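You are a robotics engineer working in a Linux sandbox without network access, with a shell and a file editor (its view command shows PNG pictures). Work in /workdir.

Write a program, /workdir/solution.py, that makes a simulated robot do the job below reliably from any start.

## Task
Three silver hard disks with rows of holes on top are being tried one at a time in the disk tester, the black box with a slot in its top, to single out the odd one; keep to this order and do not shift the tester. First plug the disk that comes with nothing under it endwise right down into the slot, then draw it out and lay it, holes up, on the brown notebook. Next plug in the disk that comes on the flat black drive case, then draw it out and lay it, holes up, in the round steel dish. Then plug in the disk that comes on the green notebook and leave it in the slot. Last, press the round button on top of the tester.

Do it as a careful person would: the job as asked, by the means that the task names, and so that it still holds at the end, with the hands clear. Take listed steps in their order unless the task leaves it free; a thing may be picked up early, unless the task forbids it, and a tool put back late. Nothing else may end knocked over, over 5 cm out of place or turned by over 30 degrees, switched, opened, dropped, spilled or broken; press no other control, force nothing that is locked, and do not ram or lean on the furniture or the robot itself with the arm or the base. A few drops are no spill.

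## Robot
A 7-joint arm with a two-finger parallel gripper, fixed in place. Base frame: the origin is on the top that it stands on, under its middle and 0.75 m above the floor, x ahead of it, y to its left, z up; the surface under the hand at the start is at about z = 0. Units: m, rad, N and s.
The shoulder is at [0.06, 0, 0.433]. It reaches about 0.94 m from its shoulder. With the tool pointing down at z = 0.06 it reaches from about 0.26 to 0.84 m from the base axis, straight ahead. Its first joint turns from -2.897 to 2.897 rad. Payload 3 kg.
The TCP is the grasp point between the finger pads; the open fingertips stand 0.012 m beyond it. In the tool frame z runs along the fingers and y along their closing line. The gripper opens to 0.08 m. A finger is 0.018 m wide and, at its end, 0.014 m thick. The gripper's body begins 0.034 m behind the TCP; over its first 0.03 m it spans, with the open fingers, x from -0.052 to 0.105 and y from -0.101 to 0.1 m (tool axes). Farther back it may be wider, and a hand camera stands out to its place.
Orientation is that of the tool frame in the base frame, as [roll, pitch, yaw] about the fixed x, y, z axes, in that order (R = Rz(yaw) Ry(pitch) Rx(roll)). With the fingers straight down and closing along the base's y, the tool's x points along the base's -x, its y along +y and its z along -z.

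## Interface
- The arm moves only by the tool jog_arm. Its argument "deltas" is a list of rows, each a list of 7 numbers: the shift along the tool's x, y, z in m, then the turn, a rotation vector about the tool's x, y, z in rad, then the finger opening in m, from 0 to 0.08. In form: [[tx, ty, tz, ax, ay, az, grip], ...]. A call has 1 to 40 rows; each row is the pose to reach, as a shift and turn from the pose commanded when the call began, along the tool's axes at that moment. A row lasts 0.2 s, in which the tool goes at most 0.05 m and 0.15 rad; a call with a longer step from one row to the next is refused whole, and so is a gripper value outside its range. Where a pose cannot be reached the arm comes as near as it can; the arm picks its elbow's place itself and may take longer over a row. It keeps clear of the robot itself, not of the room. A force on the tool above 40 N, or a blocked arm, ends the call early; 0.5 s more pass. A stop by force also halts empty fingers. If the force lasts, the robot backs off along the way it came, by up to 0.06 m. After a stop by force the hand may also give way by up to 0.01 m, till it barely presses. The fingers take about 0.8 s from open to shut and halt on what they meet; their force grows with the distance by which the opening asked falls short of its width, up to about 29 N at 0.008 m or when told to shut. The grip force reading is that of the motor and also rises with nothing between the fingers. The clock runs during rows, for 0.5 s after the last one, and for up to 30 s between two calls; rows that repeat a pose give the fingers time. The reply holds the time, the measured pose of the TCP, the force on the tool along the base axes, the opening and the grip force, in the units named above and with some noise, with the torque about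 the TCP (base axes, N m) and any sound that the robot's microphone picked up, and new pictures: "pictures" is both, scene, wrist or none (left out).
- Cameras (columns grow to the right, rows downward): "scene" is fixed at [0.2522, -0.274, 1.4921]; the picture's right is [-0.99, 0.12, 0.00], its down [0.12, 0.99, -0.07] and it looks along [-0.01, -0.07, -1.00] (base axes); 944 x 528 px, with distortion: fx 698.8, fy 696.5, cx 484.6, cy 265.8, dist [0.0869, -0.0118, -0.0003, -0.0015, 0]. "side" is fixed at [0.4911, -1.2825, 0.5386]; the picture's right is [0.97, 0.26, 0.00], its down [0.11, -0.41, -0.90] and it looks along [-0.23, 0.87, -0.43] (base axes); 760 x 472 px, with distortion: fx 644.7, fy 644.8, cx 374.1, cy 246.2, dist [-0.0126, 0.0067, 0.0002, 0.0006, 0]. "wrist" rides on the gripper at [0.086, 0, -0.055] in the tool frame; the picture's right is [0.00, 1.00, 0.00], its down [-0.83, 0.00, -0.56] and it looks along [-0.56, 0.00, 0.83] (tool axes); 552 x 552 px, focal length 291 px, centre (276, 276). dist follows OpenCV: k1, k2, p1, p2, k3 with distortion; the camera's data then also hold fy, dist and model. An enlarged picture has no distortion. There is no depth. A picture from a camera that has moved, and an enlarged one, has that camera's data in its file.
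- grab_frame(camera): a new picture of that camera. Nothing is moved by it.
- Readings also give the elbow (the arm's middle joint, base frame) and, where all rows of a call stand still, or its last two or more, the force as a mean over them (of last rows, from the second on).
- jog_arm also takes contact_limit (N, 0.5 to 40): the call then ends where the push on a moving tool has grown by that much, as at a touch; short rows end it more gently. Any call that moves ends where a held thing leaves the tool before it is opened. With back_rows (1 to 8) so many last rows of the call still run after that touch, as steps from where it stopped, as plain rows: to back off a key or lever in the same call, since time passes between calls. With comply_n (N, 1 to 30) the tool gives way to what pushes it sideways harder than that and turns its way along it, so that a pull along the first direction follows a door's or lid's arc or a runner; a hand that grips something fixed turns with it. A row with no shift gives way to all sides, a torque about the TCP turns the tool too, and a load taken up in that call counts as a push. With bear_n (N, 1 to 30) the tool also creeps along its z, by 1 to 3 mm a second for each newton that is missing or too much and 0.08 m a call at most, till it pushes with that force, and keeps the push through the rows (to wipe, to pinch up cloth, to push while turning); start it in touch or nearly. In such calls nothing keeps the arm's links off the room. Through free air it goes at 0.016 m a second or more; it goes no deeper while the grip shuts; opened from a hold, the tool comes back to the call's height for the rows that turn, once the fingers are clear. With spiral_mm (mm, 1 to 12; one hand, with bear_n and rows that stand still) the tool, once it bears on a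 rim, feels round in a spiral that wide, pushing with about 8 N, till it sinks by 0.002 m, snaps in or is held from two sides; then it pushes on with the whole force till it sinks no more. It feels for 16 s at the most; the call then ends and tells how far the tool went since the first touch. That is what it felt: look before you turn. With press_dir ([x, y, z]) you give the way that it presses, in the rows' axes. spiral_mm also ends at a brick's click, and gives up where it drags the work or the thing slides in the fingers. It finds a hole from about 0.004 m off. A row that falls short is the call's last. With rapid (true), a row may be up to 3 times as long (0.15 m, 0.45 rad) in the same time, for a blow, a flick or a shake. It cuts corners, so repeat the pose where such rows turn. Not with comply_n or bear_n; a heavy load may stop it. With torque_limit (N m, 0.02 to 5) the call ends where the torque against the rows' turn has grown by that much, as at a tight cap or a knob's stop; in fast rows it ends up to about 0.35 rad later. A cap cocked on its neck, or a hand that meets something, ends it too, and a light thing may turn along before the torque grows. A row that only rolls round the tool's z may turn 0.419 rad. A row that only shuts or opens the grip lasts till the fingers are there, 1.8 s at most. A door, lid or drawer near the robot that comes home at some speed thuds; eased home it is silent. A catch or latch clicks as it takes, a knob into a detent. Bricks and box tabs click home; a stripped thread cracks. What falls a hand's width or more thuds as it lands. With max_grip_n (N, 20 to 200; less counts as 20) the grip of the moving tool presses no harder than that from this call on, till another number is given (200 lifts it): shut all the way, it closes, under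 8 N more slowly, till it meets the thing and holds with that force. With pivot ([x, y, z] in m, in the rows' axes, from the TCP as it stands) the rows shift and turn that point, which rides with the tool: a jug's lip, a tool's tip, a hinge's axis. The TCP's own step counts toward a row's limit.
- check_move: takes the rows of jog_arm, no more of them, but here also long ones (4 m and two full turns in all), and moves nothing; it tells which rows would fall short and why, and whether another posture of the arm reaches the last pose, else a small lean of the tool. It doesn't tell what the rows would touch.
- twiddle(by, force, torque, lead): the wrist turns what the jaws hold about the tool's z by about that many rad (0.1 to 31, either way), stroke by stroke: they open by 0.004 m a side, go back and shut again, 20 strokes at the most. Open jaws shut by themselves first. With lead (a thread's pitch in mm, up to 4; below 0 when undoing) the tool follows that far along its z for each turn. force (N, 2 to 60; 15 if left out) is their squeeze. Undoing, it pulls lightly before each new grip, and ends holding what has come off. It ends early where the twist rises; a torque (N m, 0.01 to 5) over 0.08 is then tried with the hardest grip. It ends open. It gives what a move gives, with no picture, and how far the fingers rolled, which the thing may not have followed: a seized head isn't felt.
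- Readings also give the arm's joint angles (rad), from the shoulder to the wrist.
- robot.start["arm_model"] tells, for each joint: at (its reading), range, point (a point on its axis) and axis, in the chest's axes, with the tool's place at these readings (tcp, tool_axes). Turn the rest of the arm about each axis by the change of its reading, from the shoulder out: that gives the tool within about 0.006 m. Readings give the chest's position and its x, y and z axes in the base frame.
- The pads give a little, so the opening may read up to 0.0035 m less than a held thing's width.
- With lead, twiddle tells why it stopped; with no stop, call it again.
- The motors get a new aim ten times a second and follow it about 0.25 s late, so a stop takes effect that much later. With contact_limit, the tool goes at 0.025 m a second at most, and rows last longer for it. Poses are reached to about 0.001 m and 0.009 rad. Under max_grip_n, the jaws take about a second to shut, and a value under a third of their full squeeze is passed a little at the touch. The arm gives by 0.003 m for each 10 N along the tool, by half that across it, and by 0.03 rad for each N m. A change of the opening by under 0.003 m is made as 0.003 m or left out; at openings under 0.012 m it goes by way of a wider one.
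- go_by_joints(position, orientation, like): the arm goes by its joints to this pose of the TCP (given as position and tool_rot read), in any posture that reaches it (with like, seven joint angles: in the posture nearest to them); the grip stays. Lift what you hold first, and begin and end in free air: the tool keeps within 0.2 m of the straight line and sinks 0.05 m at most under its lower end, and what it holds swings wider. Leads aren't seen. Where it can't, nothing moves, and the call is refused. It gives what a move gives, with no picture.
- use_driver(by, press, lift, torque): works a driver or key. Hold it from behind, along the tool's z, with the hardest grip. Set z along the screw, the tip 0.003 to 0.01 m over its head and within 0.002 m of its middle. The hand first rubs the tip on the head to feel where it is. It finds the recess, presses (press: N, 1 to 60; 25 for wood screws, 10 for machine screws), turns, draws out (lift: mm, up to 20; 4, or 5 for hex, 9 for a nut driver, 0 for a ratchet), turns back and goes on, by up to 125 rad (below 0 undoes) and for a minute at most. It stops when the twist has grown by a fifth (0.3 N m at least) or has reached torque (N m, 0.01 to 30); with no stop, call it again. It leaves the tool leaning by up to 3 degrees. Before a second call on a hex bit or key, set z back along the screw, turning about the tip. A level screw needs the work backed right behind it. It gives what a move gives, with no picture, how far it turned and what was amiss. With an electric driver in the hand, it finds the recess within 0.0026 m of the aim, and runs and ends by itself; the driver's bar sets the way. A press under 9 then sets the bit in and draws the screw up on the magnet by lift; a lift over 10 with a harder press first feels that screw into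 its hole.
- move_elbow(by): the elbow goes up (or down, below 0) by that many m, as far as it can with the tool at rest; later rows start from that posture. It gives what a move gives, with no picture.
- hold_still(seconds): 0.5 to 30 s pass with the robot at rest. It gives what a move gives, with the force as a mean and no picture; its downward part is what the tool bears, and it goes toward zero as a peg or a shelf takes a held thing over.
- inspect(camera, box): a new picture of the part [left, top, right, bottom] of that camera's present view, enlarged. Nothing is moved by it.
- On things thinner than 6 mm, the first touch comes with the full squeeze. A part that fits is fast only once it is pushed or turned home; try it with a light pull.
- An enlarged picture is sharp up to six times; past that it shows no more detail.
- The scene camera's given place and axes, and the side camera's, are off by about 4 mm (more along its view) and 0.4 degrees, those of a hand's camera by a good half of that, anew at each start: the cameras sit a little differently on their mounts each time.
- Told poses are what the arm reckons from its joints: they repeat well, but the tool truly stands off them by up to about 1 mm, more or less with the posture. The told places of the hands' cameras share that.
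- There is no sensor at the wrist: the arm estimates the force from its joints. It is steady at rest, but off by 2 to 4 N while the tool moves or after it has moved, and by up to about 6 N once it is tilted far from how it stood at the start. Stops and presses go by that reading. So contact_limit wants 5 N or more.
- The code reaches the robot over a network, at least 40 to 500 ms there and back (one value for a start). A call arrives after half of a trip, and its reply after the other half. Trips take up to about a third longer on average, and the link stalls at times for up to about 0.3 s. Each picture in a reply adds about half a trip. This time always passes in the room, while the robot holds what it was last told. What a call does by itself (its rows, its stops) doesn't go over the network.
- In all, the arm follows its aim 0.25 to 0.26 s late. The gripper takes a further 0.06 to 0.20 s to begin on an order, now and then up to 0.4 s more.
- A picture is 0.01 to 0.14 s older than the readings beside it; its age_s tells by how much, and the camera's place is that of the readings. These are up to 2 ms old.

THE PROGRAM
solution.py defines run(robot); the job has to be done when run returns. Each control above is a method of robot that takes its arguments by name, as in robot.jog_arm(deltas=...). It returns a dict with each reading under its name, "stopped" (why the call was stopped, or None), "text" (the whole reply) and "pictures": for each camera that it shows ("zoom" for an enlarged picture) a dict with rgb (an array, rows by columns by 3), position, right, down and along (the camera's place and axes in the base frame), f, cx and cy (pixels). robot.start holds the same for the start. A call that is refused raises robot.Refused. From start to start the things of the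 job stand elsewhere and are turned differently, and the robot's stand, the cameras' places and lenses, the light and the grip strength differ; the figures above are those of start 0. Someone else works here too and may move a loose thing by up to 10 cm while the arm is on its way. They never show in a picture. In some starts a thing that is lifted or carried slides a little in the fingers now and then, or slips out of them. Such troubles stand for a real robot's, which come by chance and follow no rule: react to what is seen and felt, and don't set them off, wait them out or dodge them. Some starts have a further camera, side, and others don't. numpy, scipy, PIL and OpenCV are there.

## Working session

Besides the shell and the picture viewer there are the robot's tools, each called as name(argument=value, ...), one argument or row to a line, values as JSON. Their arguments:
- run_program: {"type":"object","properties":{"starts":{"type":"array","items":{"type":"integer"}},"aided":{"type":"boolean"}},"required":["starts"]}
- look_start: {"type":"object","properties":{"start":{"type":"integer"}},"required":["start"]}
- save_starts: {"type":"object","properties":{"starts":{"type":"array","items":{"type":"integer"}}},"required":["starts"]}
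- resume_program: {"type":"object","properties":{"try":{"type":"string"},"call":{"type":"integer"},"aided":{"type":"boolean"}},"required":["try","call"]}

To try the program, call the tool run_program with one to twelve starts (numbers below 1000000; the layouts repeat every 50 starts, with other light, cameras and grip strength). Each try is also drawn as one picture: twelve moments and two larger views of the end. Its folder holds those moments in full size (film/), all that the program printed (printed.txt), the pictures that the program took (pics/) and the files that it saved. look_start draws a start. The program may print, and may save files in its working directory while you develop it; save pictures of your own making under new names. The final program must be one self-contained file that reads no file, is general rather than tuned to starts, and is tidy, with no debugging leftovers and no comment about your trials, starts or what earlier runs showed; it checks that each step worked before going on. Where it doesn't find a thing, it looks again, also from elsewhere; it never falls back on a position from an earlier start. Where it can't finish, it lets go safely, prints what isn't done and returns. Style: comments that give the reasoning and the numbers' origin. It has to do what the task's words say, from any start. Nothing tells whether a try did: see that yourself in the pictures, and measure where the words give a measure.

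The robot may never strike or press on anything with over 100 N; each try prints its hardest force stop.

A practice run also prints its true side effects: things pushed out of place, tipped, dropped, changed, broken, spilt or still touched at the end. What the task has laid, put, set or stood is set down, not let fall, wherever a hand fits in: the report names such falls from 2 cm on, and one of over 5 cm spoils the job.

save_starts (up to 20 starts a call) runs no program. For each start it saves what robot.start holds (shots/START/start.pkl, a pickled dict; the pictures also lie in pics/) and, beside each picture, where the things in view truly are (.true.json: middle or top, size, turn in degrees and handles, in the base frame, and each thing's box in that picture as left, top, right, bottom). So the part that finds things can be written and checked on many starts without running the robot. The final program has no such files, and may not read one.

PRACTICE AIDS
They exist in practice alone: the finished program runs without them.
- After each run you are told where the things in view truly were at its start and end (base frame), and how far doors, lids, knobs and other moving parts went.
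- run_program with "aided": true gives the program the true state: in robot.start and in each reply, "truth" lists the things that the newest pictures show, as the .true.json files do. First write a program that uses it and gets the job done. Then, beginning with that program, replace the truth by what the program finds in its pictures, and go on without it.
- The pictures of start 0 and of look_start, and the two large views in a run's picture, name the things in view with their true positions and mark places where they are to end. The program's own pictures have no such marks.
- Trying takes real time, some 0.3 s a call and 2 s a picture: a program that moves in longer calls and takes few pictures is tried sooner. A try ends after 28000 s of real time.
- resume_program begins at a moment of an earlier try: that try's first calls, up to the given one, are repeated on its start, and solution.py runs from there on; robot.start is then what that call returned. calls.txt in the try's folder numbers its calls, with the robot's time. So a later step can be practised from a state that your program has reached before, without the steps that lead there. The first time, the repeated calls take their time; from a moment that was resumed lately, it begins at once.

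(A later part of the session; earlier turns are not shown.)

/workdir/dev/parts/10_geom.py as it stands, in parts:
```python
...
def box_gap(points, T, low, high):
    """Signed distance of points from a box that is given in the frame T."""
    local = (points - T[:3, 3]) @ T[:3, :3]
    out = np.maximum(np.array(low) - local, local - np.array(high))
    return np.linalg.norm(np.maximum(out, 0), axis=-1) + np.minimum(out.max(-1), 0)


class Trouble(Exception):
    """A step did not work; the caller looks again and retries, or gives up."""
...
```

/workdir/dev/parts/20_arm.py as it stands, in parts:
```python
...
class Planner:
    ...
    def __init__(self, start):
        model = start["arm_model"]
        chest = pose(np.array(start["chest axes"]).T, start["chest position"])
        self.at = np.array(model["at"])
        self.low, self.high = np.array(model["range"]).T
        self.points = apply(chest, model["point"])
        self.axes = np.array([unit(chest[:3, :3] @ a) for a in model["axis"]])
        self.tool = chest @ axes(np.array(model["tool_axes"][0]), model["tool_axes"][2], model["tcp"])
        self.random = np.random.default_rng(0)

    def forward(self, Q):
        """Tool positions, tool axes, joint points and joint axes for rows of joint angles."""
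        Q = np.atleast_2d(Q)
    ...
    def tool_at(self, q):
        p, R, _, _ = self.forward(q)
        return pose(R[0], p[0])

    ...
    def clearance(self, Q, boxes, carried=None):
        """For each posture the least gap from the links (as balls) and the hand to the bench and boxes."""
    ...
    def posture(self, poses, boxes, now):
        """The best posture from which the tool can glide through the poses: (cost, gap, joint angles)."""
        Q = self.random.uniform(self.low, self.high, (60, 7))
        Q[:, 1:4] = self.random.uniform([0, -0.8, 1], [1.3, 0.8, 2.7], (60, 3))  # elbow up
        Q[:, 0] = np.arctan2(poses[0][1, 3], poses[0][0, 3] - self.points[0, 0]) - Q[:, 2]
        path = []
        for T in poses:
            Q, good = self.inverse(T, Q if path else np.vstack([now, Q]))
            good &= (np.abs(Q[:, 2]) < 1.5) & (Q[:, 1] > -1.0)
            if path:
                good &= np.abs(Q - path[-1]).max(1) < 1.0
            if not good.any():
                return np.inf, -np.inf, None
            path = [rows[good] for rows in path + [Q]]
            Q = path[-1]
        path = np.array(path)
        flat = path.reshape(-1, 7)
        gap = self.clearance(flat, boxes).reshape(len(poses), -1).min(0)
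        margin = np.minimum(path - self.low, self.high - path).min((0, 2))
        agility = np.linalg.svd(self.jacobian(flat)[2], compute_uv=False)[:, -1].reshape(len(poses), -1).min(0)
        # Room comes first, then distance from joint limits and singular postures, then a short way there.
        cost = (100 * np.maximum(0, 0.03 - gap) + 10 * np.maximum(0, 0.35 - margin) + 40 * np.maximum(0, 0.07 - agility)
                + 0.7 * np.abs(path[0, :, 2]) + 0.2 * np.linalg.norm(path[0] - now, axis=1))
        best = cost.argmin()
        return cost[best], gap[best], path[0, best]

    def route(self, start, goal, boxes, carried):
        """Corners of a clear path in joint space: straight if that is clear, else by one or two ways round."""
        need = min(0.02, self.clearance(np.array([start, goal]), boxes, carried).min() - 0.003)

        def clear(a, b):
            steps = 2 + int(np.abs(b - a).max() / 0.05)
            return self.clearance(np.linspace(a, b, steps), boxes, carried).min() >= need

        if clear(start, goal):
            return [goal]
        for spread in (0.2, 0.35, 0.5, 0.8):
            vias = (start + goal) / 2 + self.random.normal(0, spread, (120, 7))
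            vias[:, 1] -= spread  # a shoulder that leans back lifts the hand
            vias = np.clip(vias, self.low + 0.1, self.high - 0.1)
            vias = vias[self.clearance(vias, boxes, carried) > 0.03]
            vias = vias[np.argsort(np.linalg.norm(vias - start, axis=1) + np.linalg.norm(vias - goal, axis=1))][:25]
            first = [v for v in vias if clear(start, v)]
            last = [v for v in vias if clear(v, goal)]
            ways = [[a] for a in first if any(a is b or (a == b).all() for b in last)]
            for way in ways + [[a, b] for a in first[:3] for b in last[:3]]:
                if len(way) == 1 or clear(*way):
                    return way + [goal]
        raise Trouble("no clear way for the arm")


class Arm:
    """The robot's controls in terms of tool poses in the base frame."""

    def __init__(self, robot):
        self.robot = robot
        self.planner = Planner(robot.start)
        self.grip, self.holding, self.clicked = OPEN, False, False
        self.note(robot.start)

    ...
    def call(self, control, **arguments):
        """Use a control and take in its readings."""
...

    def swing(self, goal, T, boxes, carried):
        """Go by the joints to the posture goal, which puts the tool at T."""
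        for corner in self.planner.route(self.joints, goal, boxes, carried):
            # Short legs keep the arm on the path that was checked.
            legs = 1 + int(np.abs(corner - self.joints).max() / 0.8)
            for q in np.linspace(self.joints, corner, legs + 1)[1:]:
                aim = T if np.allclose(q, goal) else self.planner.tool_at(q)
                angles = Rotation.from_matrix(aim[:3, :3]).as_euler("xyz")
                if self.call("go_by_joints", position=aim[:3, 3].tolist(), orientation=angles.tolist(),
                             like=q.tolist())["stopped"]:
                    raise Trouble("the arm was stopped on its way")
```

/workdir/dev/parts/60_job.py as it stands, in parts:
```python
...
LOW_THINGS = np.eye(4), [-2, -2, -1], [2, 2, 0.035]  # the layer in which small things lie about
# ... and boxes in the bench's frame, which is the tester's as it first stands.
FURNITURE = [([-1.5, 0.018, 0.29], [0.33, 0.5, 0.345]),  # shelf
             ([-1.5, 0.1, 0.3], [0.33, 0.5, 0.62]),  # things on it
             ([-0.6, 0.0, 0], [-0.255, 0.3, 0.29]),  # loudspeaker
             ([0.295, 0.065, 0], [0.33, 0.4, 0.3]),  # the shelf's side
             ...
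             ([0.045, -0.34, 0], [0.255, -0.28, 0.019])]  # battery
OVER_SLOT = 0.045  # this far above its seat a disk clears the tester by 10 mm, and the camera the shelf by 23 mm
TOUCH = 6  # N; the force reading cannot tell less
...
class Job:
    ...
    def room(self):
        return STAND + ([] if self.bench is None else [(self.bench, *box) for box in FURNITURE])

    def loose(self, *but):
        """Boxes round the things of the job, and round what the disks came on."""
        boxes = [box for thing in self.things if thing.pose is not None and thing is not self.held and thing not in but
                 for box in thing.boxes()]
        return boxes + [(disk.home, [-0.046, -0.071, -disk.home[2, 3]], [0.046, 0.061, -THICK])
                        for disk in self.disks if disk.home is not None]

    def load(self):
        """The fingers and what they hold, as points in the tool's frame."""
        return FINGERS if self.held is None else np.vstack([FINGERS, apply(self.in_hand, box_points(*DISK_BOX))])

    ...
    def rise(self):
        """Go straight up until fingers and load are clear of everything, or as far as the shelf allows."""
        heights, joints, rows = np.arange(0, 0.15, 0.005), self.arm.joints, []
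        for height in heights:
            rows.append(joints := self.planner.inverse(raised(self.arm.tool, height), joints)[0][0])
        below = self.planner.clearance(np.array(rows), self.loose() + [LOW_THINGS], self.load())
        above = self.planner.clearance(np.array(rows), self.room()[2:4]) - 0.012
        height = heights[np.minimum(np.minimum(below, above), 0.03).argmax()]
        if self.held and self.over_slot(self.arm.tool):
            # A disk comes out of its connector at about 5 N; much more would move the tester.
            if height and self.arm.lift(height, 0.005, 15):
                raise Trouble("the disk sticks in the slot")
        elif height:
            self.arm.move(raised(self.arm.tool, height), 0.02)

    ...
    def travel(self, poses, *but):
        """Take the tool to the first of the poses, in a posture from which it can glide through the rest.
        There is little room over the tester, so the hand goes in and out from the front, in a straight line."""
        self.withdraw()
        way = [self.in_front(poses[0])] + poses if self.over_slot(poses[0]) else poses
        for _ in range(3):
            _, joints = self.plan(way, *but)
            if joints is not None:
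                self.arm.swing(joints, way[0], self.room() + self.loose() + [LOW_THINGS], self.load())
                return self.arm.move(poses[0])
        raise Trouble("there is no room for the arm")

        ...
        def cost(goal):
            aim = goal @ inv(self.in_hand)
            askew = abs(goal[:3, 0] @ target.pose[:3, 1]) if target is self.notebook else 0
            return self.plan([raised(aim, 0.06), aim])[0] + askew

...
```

```bash
cd /workdir; cat dev/hook.py; echo ------; cat dev/mock.py; echo -----; cat dev/env.py dev/data.py dev/util.py
```

```text
# ======== development hook
import time, pickle, traceback
np.set_printoptions(precision=1, suppress=True, linewidth=200)
_L = open('log.txt', 'w'); _S = dict(n=0, t=0, truth=None, depth=0, pic=0)
def _log(*a):
    print(f"[{_S['n']:3d} {_S['t']:5.0f}]", ' ' * _S['depth'], *a, file=_L, flush=True)
_NAMES = {'Disk': 'spare disk', 'Tester': 'disk tester bay', 'Notebook': 'brown notebook', 'Dish': 'steel parts dish'}
def _err(thing, T):
    ts = [t for t in _S['truth'] or [] if t['name'] == _NAMES[type(thing).__name__]]
    if not ts: return ''
    c = apply(T, {'Disk': [0, -0.005, -0.005], 'Tester': [0, 0, 0.055], 'Notebook': [0, 0, 0.004], 'Dish': [0, 0, 0.021]}[type(thing).__name__])
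    t = min(ts, key=lambda t: np.linalg.norm(t.get('centre', t.get('top')) - c)); e = (c - t.get('centre', t.get('top'))) * 1000
    return f"err {e}" + (f" tilt {np.degrees(np.arccos(np.clip(T[2,2],-1,1))):.1f}/{t['tilt']}" if 'tilt' in t and isinstance(thing, Disk) else '') + (' <<<' if np.abs(e).max() > 4 else '')
_call = Arm.call
def _c(self, control, **k):
    _S['n'] += 1
    inner = self.robot
    class P:
        Refused = inner.Refused
        def __getattr__(s, name):
            def f(**kk):
                r = getattr(inner, name)(**kk); _S['t'] = r.get('t') or _S['t']
                if r.get('pictures'): _S['pic'] += 1
                if r.get('truth') and r.get('pictures'): _S['truth'] = r['truth']
                h = [l for l in r['text'].splitlines() if l.startswith('heard')]
                if h or (r.get('stopped') and 'as much as was asked' not in r['stopped']): _log('>>', name, r.get('stopped'), h)
                if name == 'go_by_joints' and self.holding and _S.get('job') and _S['job'].bench is not None: _S.setdefault('way', []).append(apply(inv(_S['job'].bench), r['position']))
                return r
            return f
    self.robot = P()
    try: return _call(self, control, **k)
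    finally: self.robot = inner
Arm.call = _c
def _wrap(cls, name, after=None, quiet=False):
    f = getattr(cls, name)
    def g(self, *a, **k):
        if not quiet: _log(name, *[x.name for x in a if isinstance(x, Thing)]); _S['depth'] += 1
        try:
            r = f(self, *a, **k)
            if after: after(self, r, *a, **k)
            return r
        except Trouble as e:
            if not getattr(e, 'told', 0): e.told = 1; _log('TROUBLE in', name, ':', e, 'pic', _S['pic'], 'scores', np.round(_S.get('sc', [])[-4:], 2).tolist())
            raise
        finally:
            if not quiet: _S['depth'] -= 1
    setattr(cls, name, g)
def _b(j, T): return (apply(inv(j.bench), T[:3, 3]) if j.bench is not None else T[:3, 3]) * 1000
_wrap(View, 'track', lambda v, r, *a, **k: _S.setdefault('sc', []).append(r[0]), True)
def _sc():
    s = _S.get('sc', []); _S['sc'] = []; return f'{s[0]:.2f}' + (f' max {max(s):.2f} n{len(s)}' if len(s) > 1 else '') if s else ''
def _look(j, v):
    if j.held:
        g = min((FLAT_GRIP, END_GRIP, BACK_GRIP), key=lambda g: apart(g, inv(j.in_hand))[1]); e = twist(j.in_hand @ g)
        _log('look pic', _S['pic'], _sc(), 'in hand', e[:3] * 1000, np.degrees(e[3:]), _err(j.held, j.held.pose))
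_wrap(Job, 'look', _look, True)
_wrap(Job, 'sight', lambda j, r, t, v: _log('sight', t.name, 'pic', _S['pic'], _sc(), f'moved {r*1000:.1f}', 'at', _b(j, t.pose), _err(t, t.pose)), True)
_wrap(Eyes, 'search', lambda e, r, t, v, cam, *a, **k: _log('search', t.name, cam, 'pic', _S['pic'], np.round(_S.get('sc', []), 2).tolist()[-12:], '->', [(round(float(s), 2), (T[:3, 3] * 1000).round().tolist(), _err(t, T)) for s, T, _ in r]), True)
_wrap(Eyes, 'calibrate', lambda e, r, s: _log('mount', len(s), twist(e.mount)[:3] * 1000, np.round(np.degrees(twist(e.mount)[3:]), 2).tolist()), True)
_wrap(Arm, 'lower', lambda a, r, h, *x, **k: _log('lower', r, f'left {(a.tool[2,3]-h)*1000:.1f} F {a.push}'), True)
_wrap(Arm, 'bear', lambda a, r, f, free: _log('bear', f'z {a.tool[2,3]*1000:.1f} F {a.push} free {free} click {a.clicked}'), True)
def _tr(j, r, poses, *b):
    w = np.array(_S.pop('way', [[0, 0, 0]])) * 1000
    _log('travel', _b(j, j.arm.tool), 'q', j.arm.joints, f'gap {j.planner.clearance(j.arm.joints, j.room())[0]*1000:.0f}', f'carry Ymin {w[:,1].min():.0f} Xmax {w[:,0].max():.0f} zmax {w[:,2].max():.0f}' if j.held else '')
_wrap(Job, 'travel', _tr, True)
_wrap(Job, 'proud', lambda j, r, d: _log(f'proud {r*1000:.1f}'), True)
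_wrap(Job, 'choose_grip', lambda j, r, *a: _log('grip', [i for i, g in enumerate([FLAT_GRIP, END_GRIP, BACK_GRIP] + ODD_GRIPS) if g is r]), True)
for _n in 'survey calibrate plug lay pick put_aside set_down insert press push_button recover find park'.split(): _wrap(Job, _n)
_wrap(Job, 'lies_on', lambda j, r, d, t: _log('lies_on', r, f'{beside(d.pose,t.pose)*1000:.1f} z {(d.pose[2,3]-THICK-t.seat)*1000:.1f} lean {np.degrees(lean(d.pose,HOLES_UP)):.1f}'), True)
_init = Job.__init__
def _i(self, robot):
    _init(self, robot); _S['job'] = self
Job.__init__ = _i
------
"""Kinematic stand-in for the robot with ideal perception: tests the job's logic and planning."""
import sys,os,glob; sys.path.insert(0,'/workdir/dev'); import util
os.makedirs('/tmp/mock',exist_ok=True); os.chdir('/tmp/mock')
for _f in sorted(glob.glob('/workdir/dev/parts/[0-8]*.py')): exec(compile(open(_f).read(),_f,'exec'))
CAM=axes(Y,[-0.56,0,0.83],[0.086,0,-0.055]); CORN=box_points([-.036,-.051,-.01],[.036,.051,0],1)
class World:
    class Refused(Exception): pass
    def __init__(s,n,seed=0,move=None,drop=None):
        s.rng=np.random.default_rng(seed); s.start=util.start(n); s.k=Planner(s.start); s.q=np.array(s.start['joint angles']); s.o=0.08; s.t=0; s.held=None; s.F=0; s.drop=drop; s.nheld=0
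        s.T=pose(Rotation.from_euler('xyz',s.start['tool_rot']).as_matrix(),s.start['position'])
        o,ex,ey=util.bench(n); s.B=axes(ex,Z,o); tr=util.truth(n); g=lambda nm:[t for t in tr if t['name']==nm]
        s.disks=[s.B@shift([x,-0.48,z]) for x,z in ((-.1,.01),(.05,.026),(.22,.017))]; s.tester=s.B.copy()
        s.nb=level(*g('brown notebook')[0]['centre'][:2],0,np.radians(g('brown notebook')[0]['yaw'])) if g('brown notebook') else s.B@level(-.19,-.33,0,1)
        s.dish=level(*g('steel parts dish')[0]['centre'][:2],0,0) if g('steel parts dish') else s.B@level(.2,0,0,0)
        s.sup=[D.copy() for D in s.disks]; s.mingap=1; s.move=move; s.events=[]
    def ground(s,p):
        P=shift(p)
        if beside(P,s.tester)<0.012: return 0.02
        if beside(P,s.dish)<0.03: return 0.022
        if beside(P,s.nb)<0.04: return 0.008
        for D in s.sup:
            if beside(P,D)<0.04: return D[2,3]-.01
        return 0
    def reply(s,stopped=None,text=''):
        s.t+=1.5
        return {'t':s.t,'position':s.T[:3,3].copy(),'tool_rot':Rotation.from_matrix(s.T[:3,:3]).as_euler('xyz'),'joint angles':s.q,'force':[0,0,s.F],'opening':s.o,'stopped':stopped,'text':text}
    def goto(s,T,like):
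        Q,ok=s.k.inverse(T,like)
        if not ok[0]: return False
        s.q=Q[0]; s.T=T; s.mingap=min(s.mingap,s.k.clearance(s.q,STAND+[(s.B,*b) for b in FURNITURE])[0])
        if s.held is not None: s.disks[s.held]=T@s.H
        return True
    def dropped(s):
        if s.held is None or s.drop is None: return False
        s.nheld+=1
        if s.nheld!=s.drop: return False
        while True:
            c=s.disks[s.held][:3,3]+s.rng.normal(0,0.04,3); P=shift(c); b=apply(inv(s.B),c)
            if all(beside(P,D)>.13 for i,D in enumerate(s.disks) if i!=s.held) and beside(P,s.tester)>.11 and beside(P,s.dish)>.13 and b[1]>-.6: break
            s.disks[s.held][:2,3]+=s.rng.normal(0,0.01,2)
        up=s.rng.random()<.5; s.disks[s.held]=level(*c[:2],s.ground(c),s.rng.uniform(0,6.28))@(HOLES_UP if up else HOLES_DOWN); s.events.append(f'drop{s.held} {b[:2].round(2)} up={up}'); s.held=None; s.o=0; return True
    def jog_arm(s,deltas,contact_limit=None):
        T0=s.T; g=deltas[-1][6]; text=''
        for row in deltas:
            T=T0@motion(np.array(row[:6])); dz=T[2,3]-s.T[2,3]; under=-1
            if s.held is not None: D=T@s.H; under=s.ground(D[:3,3])-apply(D,CORN)[:,2].min()
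            elif s.o<0.01:
                tip=apply(T,[-0.009,0,0.012])
                if np.linalg.norm((tip-apply(s.tester,BUTTON))[:2])<.008: under=0.056-tip[2]
            if under>0 and dz<-1e-5:
                s.goto(raised(T,under),s.q)
                if contact_limit: s.F=4; return s.reply('as much as was asked')
                s.F+=8; return s.reply(text='heard: click' if s.held is None and s.F>12 else '')
            if s.F>7 and 0<dz<.004: s.F-=8; return s.reply()
            if abs(dz)>1e-5: s.F=0
            if not s.goto(T,s.q): return s.reply('fell short')
        if g>0.07: s.held=None; s.o=0.08
        elif s.o>0.079:
            s.o=0
            for i,D in enumerate(s.disks):
                if box_gap(s.T[:3,3],D,*DISK_BOX)<0.012: s.held=i; s.H=inv(s.T)@D; s.o=0.0715
        return s.reply()
    def go_by_joints(s,position,orientation,like):
        q0=s.q
        if not s.goto(pose(Rotation.from_euler('xyz',orientation).as_matrix(),position),like): raise s.Refused('unreachable')
        if s.move and s.held is None or s.move in('nb','dish','tester'):
            P={'nb':s.nb,'dish':s.dish,'tester':s.tester,'d0':s.disks[0],'d1':s.disks[1],'d2':s.disks[2]}[s.move]
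            if beside(s.T,P)<0.15 and s.T[2,3]<.25:
                for _ in range(200):
                    a=s.rng.uniform(0,6.28); N=shift(s.rng.uniform(.05,.1)*np.array([np.cos(a),np.sin(a),0]))@P@turn(s.rng.normal(0,.2)*Z); b=apply(inv(s.B),N[:3,3])
                    if all(beside(N,O)>.14 for O in [s.nb,s.dish,s.tester,*s.disks] if O is not P) and -.58<b[1]<.04 and b[0]<.27 and np.hypot(*N[:2,3])>.27:
                        if s.move[0]=='d' and s.move!='dish': N[2,3]=0.01+s.ground(N[:3,3])
                        P[:]=N; s.events.append(f'move {s.move} {b[:2].round(2)}'); break
                s.move=None
        return s.reply('the held thing left the tool' if s.dropped() else None)
class Fake:
    def __init__(v,w,cam): v.w=w; v.cam=cam; v.camera=v.told=w.T@CAM
    def poses(v,o):
        Ps=v.w.disks if o is DISK else [v.w.tester if o is TESTER else v.w.nb if o is NOTEBOOK else v.w.dish]
        return [P.copy() for P in Ps if v.cam!='wrist' or (lambda c:max(abs(c[:2]))<.85*c[2])(apply(inv(v.camera),P[:3,3]))]
    def track(v,o,T,*a):
        for P in v.poses(o):
            if apart(P,T)[0]<.015 and (o is DISH or apart(P,T)[1]<.3): return 0.9,P
        return 0.2,T
    fit=track
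    def hide(v,*a): pass
    def colour(v,p): return np.array([0,50.*(beside(shift(p.mean(0)),v.w.sup[2])<.02),0])
Eyes.view=lambda e,camera='wrist':Fake(W,camera)
Eyes.search=lambda e,t,v,cam,mid,half,taken=(),count=1:[(0.9,P,v) for P in v.poses(t.outline) if np.abs(P[:2,3]-mid[:2]).max()<half and all(beside(P,O)>.04 for O in taken)][:count]
exec(open('/workdir/dev/hook.py').read())
import io,contextlib
def one(n,**k):
    global W
    W=World(n,**k); t0=time.time(); out=io.StringIO(); _log('=====',n,k); _S['n']=0
    with contextlib.redirect_stdout(out): run(W)
    print(n,k,W.events,f'calls {_S["n"]} gap {W.mingap*1000:.0f} {time.time()-t0:.0f}s',out.getvalue().replace('\n',' ').replace('Trouble: ','')[:330],flush=True)
if __name__=='__main__':
    mode=sys.argv[1]; _L=open(f'/tmp/mock/{mode}.txt','w')
    for n in range(int(sys.argv[2]),int(sys.argv[3])):
        r=np.random.default_rng(n)
        one(n%30,**({} if mode=='plain' else dict(seed=n,drop=int(r.integers(1,50))) if mode=='drop' else dict(seed=n,move=str(r.choice(['nb','dish','d0','d1','d2','tester'])))))
-----
import sys,glob,time; sys.path.insert(0,'/workdir/dev'); from data import *; import util
for _f in sorted(glob.glob('/workdir/dev/parts/[0-8]*.py')): exec(compile(open(_f).read(),_f,'exec'))
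np.set_printoptions(precision=2,suppress=True,linewidth=170)
def err(A,B):
    E=inv(A)@B; return np.concatenate([E[:3,3]*1000,np.degrees(rotvec(E))])
def draw(v,outline,T,im=None,col=(0,255,0)):
    im=v.rgb.copy() if im is None else im
    for u in v.pixels(apply(T,v.facing(outline,T)[:,:3])): cv2.circle(im,(int(round(u[0])),int(round(u[1]))),1,col,-1)
    return im
import pickle,glob,cv2,numpy as np
def load(f):
    d=pickle.load(open(f,'rb')); p=d['pic']
    if p['rgb'].ndim<3 or p['rgb'].shape[-1]!=3: p['rgb']=cv2.imdecode(p['rgb'],1)
    d['file']=f; return d
def find(run,tag): return sorted(glob.glob(f'/workdir/runs/{run}/*_{tag}.pkl'))
def sheet(ims,cols,out='/tmp/m.png',size=None):
    if size: ims=[cv2.resize(i,size,interpolation=cv2.INTER_AREA) for i in ims]
    h=max(i.shape[0] for i in ims); w=max(i.shape[1] for i in ims); rows=-(-len(ims)//cols); S=np.zeros((rows*h,cols*w,3),np.uint8)
    for k,i in enumerate(ims): S[k//cols*h:k//cols*h+i.shape[0],k%cols*w:k%cols*w+i.shape[1]]=i
    cv2.imwrite(out,S[...,::-1])
import numpy as np, pickle, json, glob, cv2
X,Y,Z=np.eye(3)
def truth(s):
    seen={}
    for f in glob.glob(f'/workdir/shots/{s}/pics/*.true.json'):
        for t in json.load(open(f))['things']:
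            seen[(t['name'],tuple(t.get('centre',t.get('top'))))]=t
    return [seen[k] for k in sorted(seen)]
def start(s): return pickle.load(open(f'/workdir/shots/{s}/start.pkl','rb'))
def bench(s):
    bay=[t for t in truth(s) if t['name']=='disk tester bay'][0]; a=np.radians(bay['yaw'])
    return np.array(bay['top'][:2]+[0.]),np.array([np.cos(a),np.sin(a),0]),np.array([-np.sin(a),np.cos(a),0])
def project(pic,P):
    d=np.atleast_2d(P)-pic['position']; c=d@np.array([pic['right'],pic['down'],pic['along']]).T
    x,y=c[:,0]/c[:,2],c[:,1]/c[:,2]
    if 'dist' in pic:
        k1,k2,p1,p2,k3=pic['dist']; r=np.minimum(x*x+y*y,2); g=1+k1*r+k2*r*r+k3*r**3
        x,y=x*g+2*p1*x*y+p2*(r+2*x*x),y*g+p1*(r+2*y*y)+2*p2*x*y
    return np.column_stack([pic['cx']+pic['f']*x,pic['cy']+pic.get('fy',pic['f'])*y])
def rect(pic,o,ex,ey,xr,yr,res):
    xs=np.arange(xr[0],xr[1],res); ys=np.arange(yr[1],yr[0],-res)
    G=np.array(o)+xs[None,:,None]*ex+ys[:,None,None]*ey
    uv=project(pic,G.reshape(-1,3)).reshape(len(ys),len(xs),2).astype(np.float32)
    return cv2.remap(pic['rgb'],uv[...,0]-.5,uv[...,1]-.5,cv2.INTER_CUBIC)[...,::-1].copy(),xs,ys
def grid(im,xs,ys,st=0.01):
    res=xs[1]-xs[0]
    for k in range(-100,100):
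        v=k*st
        if xs[0]<=v<=xs[-1]:
            c=int(round((v-xs[0])/res)); im[:,c]=(im[:,c]*0.7+np.array([0,70,0] if k else [0,0,100])).clip(0,255)
            if k%2==0: cv2.putText(im,str(int(round(v*1000))),(c-8,12),0,0.35,(0,255,255))
        if ys[-1]<=v<=ys[0]:
            c=int(round((ys[0]-v)/res)); im[c]=(im[c]*0.7+np.array([0,70,0] if k else [0,0,100])).clip(0,255)
            if k%2==0: cv2.putText(im,str(int(round(v*1000))),(0,c+4),0,0.35,(0,255,255))
    return im
```

```bash
cd /workdir; ls runs | tail -5; ls runs/020_start0 | head -20; cut -c1-170 runs/020_start0/log.txt | grep -v "look pic" | head -230
```

```text
017_start4
017_start5
018_start0
019_start0
020_start0
calls.txt
film
film.png
log.txt
pics
printed.txt
solution.py
[  0     0]  survey
[  0     0]   find the tester
[  2     0]    search the tester scene pic 2 [0.83] -> [(0.83, [524.0, -395.0, 1.0], 'err [-6.2  5.1 36.1] <<<')]
[  6     0]   search a row of three disks scene pic 6 [0.83, 0.97, 0.95, 0.83] -> [(0.97, [43.0, -616.0, 19.0], 'err [-6.5  4.   2.5] tilt 0.5/0 <<<'), (0.95, [43.0, -446
[  6     0]   find the brown notebook
[  7     0]    search the brown notebook scene pic 7 [0.83, 0.97, 0.95, 0.83] -> []
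[  7     0]    park
[  9    10]     travel [-396.  -193.3  358.8] q [ 0.  -0.9  0.   3.   0.   1.  -1. ] gap 61 
[ 11    10]    search the brown notebook scene pic 9 [0.83, 0.97, 0.95, 0.83, 0.99] -> [(0.99, [189.0, -177.0, 4.0], 'err [-7.2  4.2  4. ] <<<')]
[ 11    10]   find the dish
[ 16    10]    search the dish scene pic 14 [0.83, 0.97, 0.95, 0.83, 0.99, 0.72, 0.27, 0.23, 0.17] -> [(0.72, [563.0, -623.0, 1.0], 'err [-6.3  4.9  0.9] <<<')]
[ 16    10]  calibrate
[ 19    20]   travel [ -98.7 -507.2   94.9] q [-1.8  0.4 -0.1  2.7  1.2  0.7  0.1] gap 61 
[ 20    20]   sight the first disk pic 15 0.83 max 0.99 n10 moved 7.4 at [ -94.7 -476.8   12. ] err [-3.1 -0.7  3.1] tilt 0.0/0
[ 21    22]   travel [ -75.8 -495.5   97.6] q [-1.8  0.5  0.   2.5  0.5  0.8  0.1] gap 101 
[ 22    22]   sight the first disk pic 16 0.98 moved 2.4 at [ -93.5 -474.7   12.1] err [-1.  -1.8  3.2] tilt 0.0/0
[ 27    32]   travel [-113.3 -454.7   97.5] q [-1.6  0.5 -0.1  2.5 -2.6 -0.2 -3. ] gap 70 
[ 28    32]   sight the first disk pic 17 0.96 moved 1.8 at [ -94.8 -473.8   12.8] err [-0.1 -0.5  3.8] tilt 0.0/0
[ 30    37]   travel [ -75.  -454.1   98.1] q [-1.5  0.5 -0.2  2.4 -2.4 -0.2 -1.6] gap 103 
[ 31    37]   sight the first disk pic 18 0.98 moved 3.0 at [ -95.  -476.6   12.6] err [-3.  -0.4  3.7] tilt 0.0/0
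[ 37    49]   travel [-113.7 -494.7   98.2] q [-1.9  0.3  0.   2.8  2.1  0.6 -0. ] gap 40 
[ 38    49]   sight the first disk pic 19 0.97 moved 2.1 at [ -96.8 -477.6   12.1] err [-4.   1.4  3.2] tilt 0.0/0
[ 38    49]   mount 5 [-2.6 -1.7  2.8] [0.09, 0.18, -0.04]
[ 38    49]  plug the first disk
[ 38    49]   pick the first disk
[ 38    49]    grip [0]
[ 40    53]    travel [ -96.6 -503.5   88. ] q [-1.9  0.4  0.   2.7  1.2  0.7  0.1] gap 61 
[ 41    53]    sight the first disk pic 20 0.98 moved 4.1 at [ -96.6 -474.5    9.5] err [-0.9  1.2  0.6] tilt 0.0/0
[ 43    55]    sight the first disk pic 21 0.98 moved 0.4 at [ -96.5 -474.7    9.2] err [-1.   1.1  0.3] tilt 0.0/0
[ 45    59]    lower False left 0.2 F 3.8
[ 48    63]   put_aside
[ 52    72]    travel [-105.5 -470.8  141.8] q [ 0.1  1.1 -0.7  2.5  2.6 -0.3 -0.4] gap 68 carry Ymin -748 Xmax 28 zmax 294
[ 52    72]    set_down
[ 57    79]     lower True left 8.5 F 1.1
[ 59    81]   pick the first disk
[ 59    81]    grip [1]
[ 64    89]    travel [ -98.4 -484.9  149.7] q [-0.3  0.8 -1.3  2.7  1.3  1.3 -0.1] gap 115 
[ 65    89]    sight the first disk pic 25 0.69 moved 4.4 at [-101.1 -478.4   46.9] err [-2.2  0.3 -3. ] tilt 90.0/90
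[ 67    91]    sight the first disk pic 26 0.77 moved 1.7 at [-101.  -478.3   48.4] err [-2.1  0.1 -1.5] tilt 90.0/90
[ 69    95]    lower False left 0.2 F 2.2
[ 72    99]   insert
[ 79   113]    travel [  0.8 -83.6 154. ] q [-1.9  0.9  0.9  2.3 -1.1  0.2 -3.3] gap 49 carry Ymin -506 Xmax 249 zmax 299
[ 80   113]    sight the tester pic 28 0.84 moved 7.3 at [ 4.6  4.6 -2.8] err [-1.7  0.6 33.3] <<<
[ 82   115]    sight the tester pic 29 0.90 moved 0.9 at [ 4.   4.8 -2.3] err [-1.4  1.2 33.8] <<<
[ 86   124]    lower True left 5.9 F 3.9
[ 94   133]    bear z 97.7 F 5.4 free 1.1 click False
[ 97   136]   sight the first disk pic 31 0.92 moved 0.7 at [ 5.3  9.6 68. ] err [-2.6  0.9 -1.9] tilt 90.0/90
[ 97   136]   proud -0.7
[ 97   136]  lay the first disk the brown notebook
[ 97   136]   lies_on False 410.6 z 51.1 lean 90.0
[ 97   136]   pick the first disk
[ 97   136]    grip [1]
[ 98   136]    sight the first disk pic 32 0.92 moved 0.2 at [ 5.4  9.5 67.9] err [-2.7  0.9 -2. ] tilt 90.0/90
[101   142]   put_aside
[106   153]    travel [ -99.9 -477.9  143.5] q [-1.6  0.1  0.   2.8 -1.3  0.5 -0.3] gap 53 carry Ymin -478 Xmax 36 zmax 190
[106   153]    set_down
[109   158]     lower True left 7.5 F 0.7
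[111   160]   pick the first disk
[111   160]    grip [0]
[116   170]    travel [ -99.3 -491.5  145.1] q [-2.   0.3 -0.   2.7  1.   1.  -3. ] gap 78 
[117   170]    sight the first disk pic 36 0.96 moved 1.5 at [ -99.1 -486.    50.1] err [-0.4  0.7  0.2] tilt 90.0/90
[119   172]    sight the first disk pic 37 0.97 moved 0.5 at [ -99.  -486.    50.5] err [-0.4  0.6  0.6] tilt 90.0/90
[121   175]    lower False left 0.3 F 4.7
[130   190]   travel [ -80.8 -377.4  124.2] q [-1.3  0.4  0.   2.5 -0.2  0.9 -0.1] gap 124 carry Ymin -453 Xmax -81 zmax 158
[131   190]   sight the brown notebook pic 39 0.90 moved 7.9 at [-214.7 -328.2   -0.4] err [-0.7  0.5  0.7]
[132   193]   travel [-194.7 -315.    83.6] q [-0.9  0.4 -0.   2.7  0.1  0.7 -0. ] gap 81 carry Ymin -315 Xmax -195 zmax 84
[133   194]   set_down
[136   199]    lower True left 7.6 F 1.5
[140   204]   travel [-195.4 -316.3  108.2] q [-0.9  0.3 -0.   2.7  0.1  0.7 -0. ] gap 80 
[141   204]   sight the first disk pic 42 0.97 moved 1.0 at [-217.7 -328.9   17.1] err [-0.7  0.2  0.1] tilt 0.0/0
[141   204]   sight the brown notebook pic 42 0.98 moved 0.8 at [-214.7 -328.8   -0.9] err [-1.3  0.5  0.2]
[141   204]   lies_on True 3.0 z 0.1 lean 0.0
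[141   204]  plug the second disk
[141   204]   pick the second disk
[141   204]    grip [0]
[143   209]    travel [  50.2 -506.4  100.6] q [-1.8  0.6 -0.1  2.3  1.   0.8  0.4] gap 104 
[144   209]    sight the second disk pic 43 0.97 moved 6.4 at [  53.2 -475.1   25. ] err [-1.3  1.4  0. ] tilt 0.0/0
[146   211]    sight the second disk pic 44 0.98 moved 0.4 at [  53.2 -475.1   24.6] err [-1.3  1.4 -0.3] tilt 0.0/0
[148   215]    lower False left 0.3 F 2.9
[151   218]   put_aside
[156   230]    travel [-100.1 -492.5  141.6] q [-2.   0.3 -0.1  2.7  1.   1.  -3. ] gap 75 carry Ymin -495 Xmax 49 zmax 177
[156   230]    set_down
[159   234]     lower True left 8.4 F 3.8
[161   237]   pick the second disk
[161   237]    grip [1]
[166   246]    travel [ -99.  -478.3  149.1] q [-1.4  0.1 -0.1  2.9 -1.2  0.5 -0.4] gap 49 
[167   246]    sight the second disk pic 48 0.66 moved 2.7 at [ -99.9 -485.7   48.7] err [-0.1  1.5 -1.2] tilt 90.0/90
[169   248]    sight the second disk pic 49 0.80 moved 0.7 at [ -99.7 -485.8   48.4] err [-0.2  1.2 -1.5] tilt 90.0/90
[171   252]    lower False left 0.3 F 0.0
[174   256]   insert
[179   266]    travel [  3.7 -78.8 152.3] q [-1.9  0.9  0.9  2.2 -1.2  0.2 -3.3] gap 45 carry Ymin -388 Xmax 9 zmax 199
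[180   266]    sight the tester pic 51 0.84 moved 1.2 at [ 4.6  4.  -2.3] err [-2.3  0.6 33.8] <<<
[182   268]    sight the tester pic 52 0.89 moved 0.8 at [ 4.   4.4 -2.2] err [-1.8  1.1 33.9] <<<
[186   277]    lower True left 5.0 F 3.9
[194   286]    bear z 97.9 F 6.5 free 1.5 click False
[197   289]   sight the second disk pic 54 0.92 moved 1.6 at [ 6.2  9.3 68.1] err [-2.9 -0.  -1.8] tilt 90.0/90
[197   289]   proud -0.7
[197   289]  lay the second disk the dish
[197   289]   lies_on False 224.0 z 37.2 lean 90.0
[197   289]   pick the second disk
[197   289]    grip [1]
[198   289]    sight the second disk pic 55 0.92 moved 0.2 at [ 6.1  9.3 68.1] err [-2.9  0.1 -1.8] tilt 90.0/90
[201   295]   put_aside
[207   308]    travel [ -99.9 -480.   143.9] q [-1.6  0.1  0.   2.8 -1.3  0.5 -0.3] gap 52 carry Ymin -480 Xmax 35 zmax 175
[207   308]    set_down
[211   313]     lower True left 7.1 F 0.7
[213   316]   pick the second disk
[213   316]    grip [0]
[218   325]    travel [-100.  -491.9  144.5] q [-2.1  0.3  0.   2.7  1.   1.  -3. ] gap 77 
[219   325]    sight the second disk pic 59 0.95 moved 2.5 at [-100.  -486.5   50.3] err [-0.8  1.6  0.4] tilt 90.0/90
[221   327]    sight the second disk pic 60 0.96 moved 0.6 at [-100.  -486.8   50.2] err [-1.1  1.6  0.3] tilt 90.0/90
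[223   331]    lower False left -0.2 F 4.7
[230   342]   travel [238.  -83.5 137.6] q [-1.   0.9 -0.   1.8 -0.1 -0.2 -3.1] gap 55 carry Ymin -437 Xmax 238 zmax 226
[231   342]   sight the dish pic 62 0.81 moved 6.4 at [232.3  42.7  -3.1] err [-2.3  0.9 -2. ]
[232   345]   travel [214.4  31.6  95.6] q [-0.7  1.1 -0.2  1.5  0.  -0.1 -2.9] gap 9 carry Ymin 32 Xmax 214 zmax 96
[234   346]   sight the dish pic 63 0.85 moved 0.5 at [232.4  43.2  -3.1] err [-1.8  0.9 -2. ]
[234   346]   set_down
[237   351]    lower True left 9.9 F 3.8
[242   358]   travel [221.7  22.5 122.6] q [-1.4  1.2  0.5  1.4 -0.7  0.1 -3.2] gap 31 
[243   358]   sight the second disk pic 66 0.96 moved 0.7 at [234.6  44.6  31. ] err [-1.8  1.9 -0.9] tilt 0.0/2
[243   358]   sight the dish pic 66 0.83 moved 0.7 at [232.3  43.8  -3.1] err [-1.1  0.9 -2. ]
[243   358]   lies_on True 2.4 z 0.1 lean 0.0
[243   358]  plug the third disk
[243   358]   pick the third disk
[243   358]    grip [0]
[249   372]    travel [ 220.8 -506.4   92.2] q [-1.7  0.9 -0.   1.7  0.9  0.9  0.7] gap 95 
[250   372]    sight the third disk pic 67 0.97 moved 5.9 at [ 223.2 -475.5   15.4] err [-1.5  1.4 -0.5] tilt 0.0/0
[252   374]    sight the third disk pic 68 0.98 moved 0.1 at [ 223.3 -475.5   15.4] err [-1.5  1.3 -0.5] tilt 0.0/0
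[254   378]    lower False left -0.1 F 2.6
[257   381]   put_aside
[262   393]    travel [ -99.6 -491.7  140.9] q [-2.1  0.3  0.1  2.7  1.   1.  -3. ] gap 75 carry Ymin -529 Xmax 210 zmax 203
[262   393]    set_down
[265   398]     lower True left 8.1 F 5.6
[267   400]   pick the third disk
[267   400]    grip [1]
[272   409]    travel [ -99.6 -477.9  148.5] q [-1.5  0.1 -0.1  2.9 -1.2  0.5 -0.3] gap 50 
[273   409]    sight the third disk pic 72 0.67 moved 2.6 at [ -99.8 -485.7   48.3] err [-0.1  1.4 -1.6] tilt 90.0/90
[275   411]    sight the third disk pic 73 0.79 moved 1.0 at [ -99.7 -485.4   49.1] err [ 0.2  1.3 -0.9] tilt 90.0/90
[277   415]    lower False left 0.6 F 0.1
[280   418]   insert
[285   428]    travel [  4.  -78.7 153.5] q [-1.9  0.9  0.9  2.2 -1.2  0.2 -3.3] gap 44 carry Ymin -428 Xmax 36 zmax 206
[286   428]    sight the tester pic 75 0.84 moved 0.6 at [ 4.4  4.3 -2.5] err [-1.9  0.7 33.6] <<<
[288   430]    sight the tester pic 76 0.89 moved 0.5 at [ 4.1  4.3 -2.2] err [-1.9  1.1 33.9] <<<
[292   439]    lower True left 6.4 F 4.6
[300   448]    bear z 98.9 F 5.8 free 1.3 click False
[303   451]   sight the third disk pic 78 0.93 moved 1.3 at [ 6.2  9.8 68.1] err [-2.4  1.  -1.8] tilt 90.0/90
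[303   451]   proud -0.8
[303   451]  lay the first disk the brown notebook
[311   466]   travel [-196. -315.  108.] q [-0.9  0.3 -0.   2.7  0.1  0.7  0. ] gap 79 
[312   466]   sight the first disk pic 79 0.97 moved 0.2 at [-217.6 -328.9   17.1] err [-0.7  0.1  0.2] tilt 0.0/0
[312   466]   sight the brown notebook pic 79 0.97 moved 0.2 at [-214.5 -328.7   -0.9] err [-1.2  0.3  0.2]
[312   466]   lies_on True 3.0 z 0.2 lean 0.0
[312   466]  lay the second disk the dish
[317   476]   travel [221.4  22.1 121.5] q [-1.4  1.2  0.5  1.4 -0.7  0.1 -3.2] gap 31 
[318   476]   sight the second disk pic 80 0.96 moved 0.3 at [234.9  44.6  31.1] err [-1.8  1.7 -0.8] tilt 0.0/2
[318   476]   sight the dish pic 80 0.81 moved 0.4 at [232.7  43.7  -3.1] err [-1.3  0.5 -2. ]
[318   476]   lies_on True 2.4 z 0.2 lean 0.0
[318   476]  push_button
[324   489]   travel [  3.5 -99.4 152.4] q [-0.8  0.5 -0.   2.3  1.4  0.3  1. ] gap 63 
[325   489]   sight the tester pic 81 0.78 moved 1.4 at [ 4.7  4.5 -3.1] err [-1.7  0.5 33. ] <<<
[325   489]   press
[329   497]    travel [ 38.4 -27.2  98.4] q [-1.5  1.   0.7  2.1  0.5 -0.1  1.5] gap 40 
[331   500]    >> jog_arm stopped in row 7: the force on the tool changed by as much as was asked; the commanded pose now lies on the row's line, as far along as the tool
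[331   500]    lower True left 8.5 F 4.8
```

```bash
cd /workdir; python3 - <<'EOF'
import re
p='dev/parts/20_arm.py'; s=open(p).read()
s=s.replace("""        self.random = np.random.default_rng(0)

    def forward""","""        self.random = np.random.default_rng(0)
        self.known = []  # postures found lately; as first guesses they keep plans and moves alike

    def forward""")
s=s.replace("""np.vstack([now, Q]))
            good""","""np.vstack([now, *self.known, Q]))
            good""")
s=s.replace("""0.2 * np.linalg.norm(path[0] - now, axis=1))
        best = cost.argmin()
""","""0.3 * np.linalg.norm(path[0] - now, axis=1))
        best = cost.argmin()
        self.known = [q for q in self.known[-30:] if np.abs(q - path[0, best]).max() > 0.15] + [path[0, best]]
""")
old=s[s.index("    def route("):s.index("class Arm:")]
new='''    def route(self, start, goal, boxes, carried, fence):
        """Corners of a clear path in joint space: straight if that is clear, else by one or two ways round.
        The tool keeps inside the box fence if it can, and else strays from it as little as it can."""
        ends = np.array([start, goal])
        need = min(0.02, self.clearance(ends, boxes, carried).min() - 0.003)

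        def stray(Q):
            return box_gap(self.forward(Q)[0], *fence).clip(0)

        def clear(a, b, limit):
            Q = np.linspace(a, b, 2 + int(np.abs(b - a).max() / 0.05))
            return stray(Q).max() <= limit and self.clearance(Q, boxes, carried).min() >= need

        for limit in stray(ends).max() + np.array([0.005, 0.04, 0.1, np.inf]):
            if clear(start, goal, limit):
                return [goal]
            for spread in (0.15, 0.3, 0.5, 0.8):
                vias = start + self.random.uniform(0.2, 0.8, (600, 1)) * (goal - start) + self.random.normal(0, spread, (600, 7))
                vias = np.clip(vias, self.low + 0.1, self.high - 0.1)
                vias = vias[stray(vias) <= limit][:150]
                vias = vias[self.clearance(vias, boxes, carried) > 0.025]
                vias = vias[np.argsort(np.linalg.norm(vias - start, axis=1) + np.linalg.norm(vias - goal, axis=1))][:30]
                first = [k for k, via in enumerate(vias) if clear(start, via, limit)]
                last = [k for k, via in enumerate(vias) if clear(via, goal, limit)]
                for way in [[k] for k in first if k in last] + [[i, k] for i in first[:4] for k in last[:4]]:
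                    if clear(vias[way[0]], vias[way[-1]], limit):
                        return [*vias[way], goal]
        raise Trouble("no clear way for the arm")


'''
s=s.replace(old,new)
old=s[s.index("    def swing("):]
new='''    def swing(self, corners, T):
        """Go by the joints through the postures corners, the last of which puts the tool at T."""
        for corner in corners:
            # Short legs keep the arm on the path that was checked.
            legs = 1 + int(np.abs(corner - self.joints).max() / 0.8)
            for q in np.linspace(self.joints, corner, legs + 1)[1:]:
                aim = T if np.allclose(q, corners[-1]) else self.planner.tool_at(q)
                angles = Rotation.from_matrix(aim[:3, :3]).as_euler("xyz")
                if self.call("go_by_joints", position=aim[:3, 3].tolist(), orientation=angles.tolist(),
                             like=q.tolist())["stopped"]:
                    raise Trouble("the arm was stopped on its way")


'''
s=s.replace(old,new)
open(p,'w').write(s)
p='dev/parts/60_job.py'; s=open(p).read()
s=s.replace('''FURNITURE = [([-1.5, 0.018, 0.29], [0.33, 0.5, 0.345]),  # shelf
             ([-1.5, 0.1, 0.3], [0.33, 0.5, 0.62]),  # things on it
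''','''SHELF = [-1.5, 0.018, 0.29], [0.33, 0.5, 0.345]
FURNITURE = [SHELF,
             ([-1.5, 0.1, 0.3], [0.33, 0.5, 0.62]),  # things on the shelf
''')
s=s.replace('''OVER_SLOT = 0.045''','''# A disk is carried low and well inside the bench's edges (y = -0.63, x = 0.335), in case it should fall.
CARRYING_SPACE = [-0.28, -0.53, 0], [0.25, 0.05, 0.19]
ANYWHERE = np.eye(4), [-2, -2, -2], [2, 2, 2]
OVER_SLOT = 0.045''')
s=s.replace('''        above = self.planner.clearance(np.array(rows), self.room()[2:4]) - 0.012
''','''        above = self.planner.clearance(np.array(rows), [] if self.bench is None else [(self.bench, *SHELF)]) - 0.012
''')
s=s.replace('''                self.arm.swing(joints, way[0], self.room() + self.loose() + [LOW_THINGS], self.load())
''','''                boxes = self.room() + self.loose() + [LOW_THINGS]
                fence = (self.bench, *CARRYING_SPACE) if self.held else ANYWHERE
                self.arm.swing(self.planner.route(self.arm.joints, joints, boxes, self.load(), fence), way[0])
''')
open(p,'w').write(s)
EOF
(OMP_NUM_THREADS=1 python3 dev/mock.py plain 0 15 > /tmp/mp1.txt 2>&1 &) ; sed 's#{mode}.txt#{mode}{sys.argv[2]}.txt#' -i dev/mock.py; OMP_NUM_THREADS=1 timeout 570 python3 dev/mock.py plain 15 30 > /tmp/mp2.txt 2>&1; cat /tmp/mp1.txt /tmp/mp2.txt
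```

```text
0 {} [] calls 233 gap 9 24s The job is done. 
1 {} [] calls 208 gap 18 21s The job is done. 
2 {} [] calls 212 gap 18 20s The job is done. 
3 {} [] calls 212 gap 18 19s The job is done. 
4 {} [] calls 216 gap 18 21s The job is done. 
5 {} [] calls 210 gap 18 21s The job is done. 
6 {} [] calls 211 gap 18 18s The job is done. 
7 {} [] calls 207 gap 18 18s The job is done. 
8 {} [] calls 209 gap 18 19s The job is done. 
9 {} [] calls 218 gap 11 27s The job is done. 
10 {} [] calls 210 gap 14 20s The job is done. 
11 {} [] calls 214 gap -1 20s The job is done. 
12 {} [] calls 214 gap 16 19s The job is done. 
13 {} [] calls 207 gap 18 19s The job is done. 
14 {} [] calls 222 gap 11 23s The job is done. 
15 {} [] calls 211 gap 18 21s The job is done. 
16 {} [] calls 209 gap 18 18s The job is done. 
17 {} [] calls 214 gap 13 21s The job is done. 
18 {} [] calls 226 gap 18 21s The job is done. 
19 {} [] calls 217 gap 18 21s The job is done. 
20 {} [] calls 226 gap 11 23s The job is done. 
21 {} [] calls 213 gap 18 21s The job is done. 
22 {} [] calls 212 gap 18 21s The job is done. 
23 {} [] calls 224 gap -27 22s The job is done. 
24 {} [] calls 213 gap 18 20s The job is done. 
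25 {} [] calls 214 gap 16 19s The job is done. 
26 {} [] calls 216 gap 18 20s The job is done. 
27 {} [] calls 210 gap 18 21s The job is done. 
28 {} [] calls 217 gap 18 19s The job is done. 
29 {} [] calls 220 gap 11 24s The job is done. 
```

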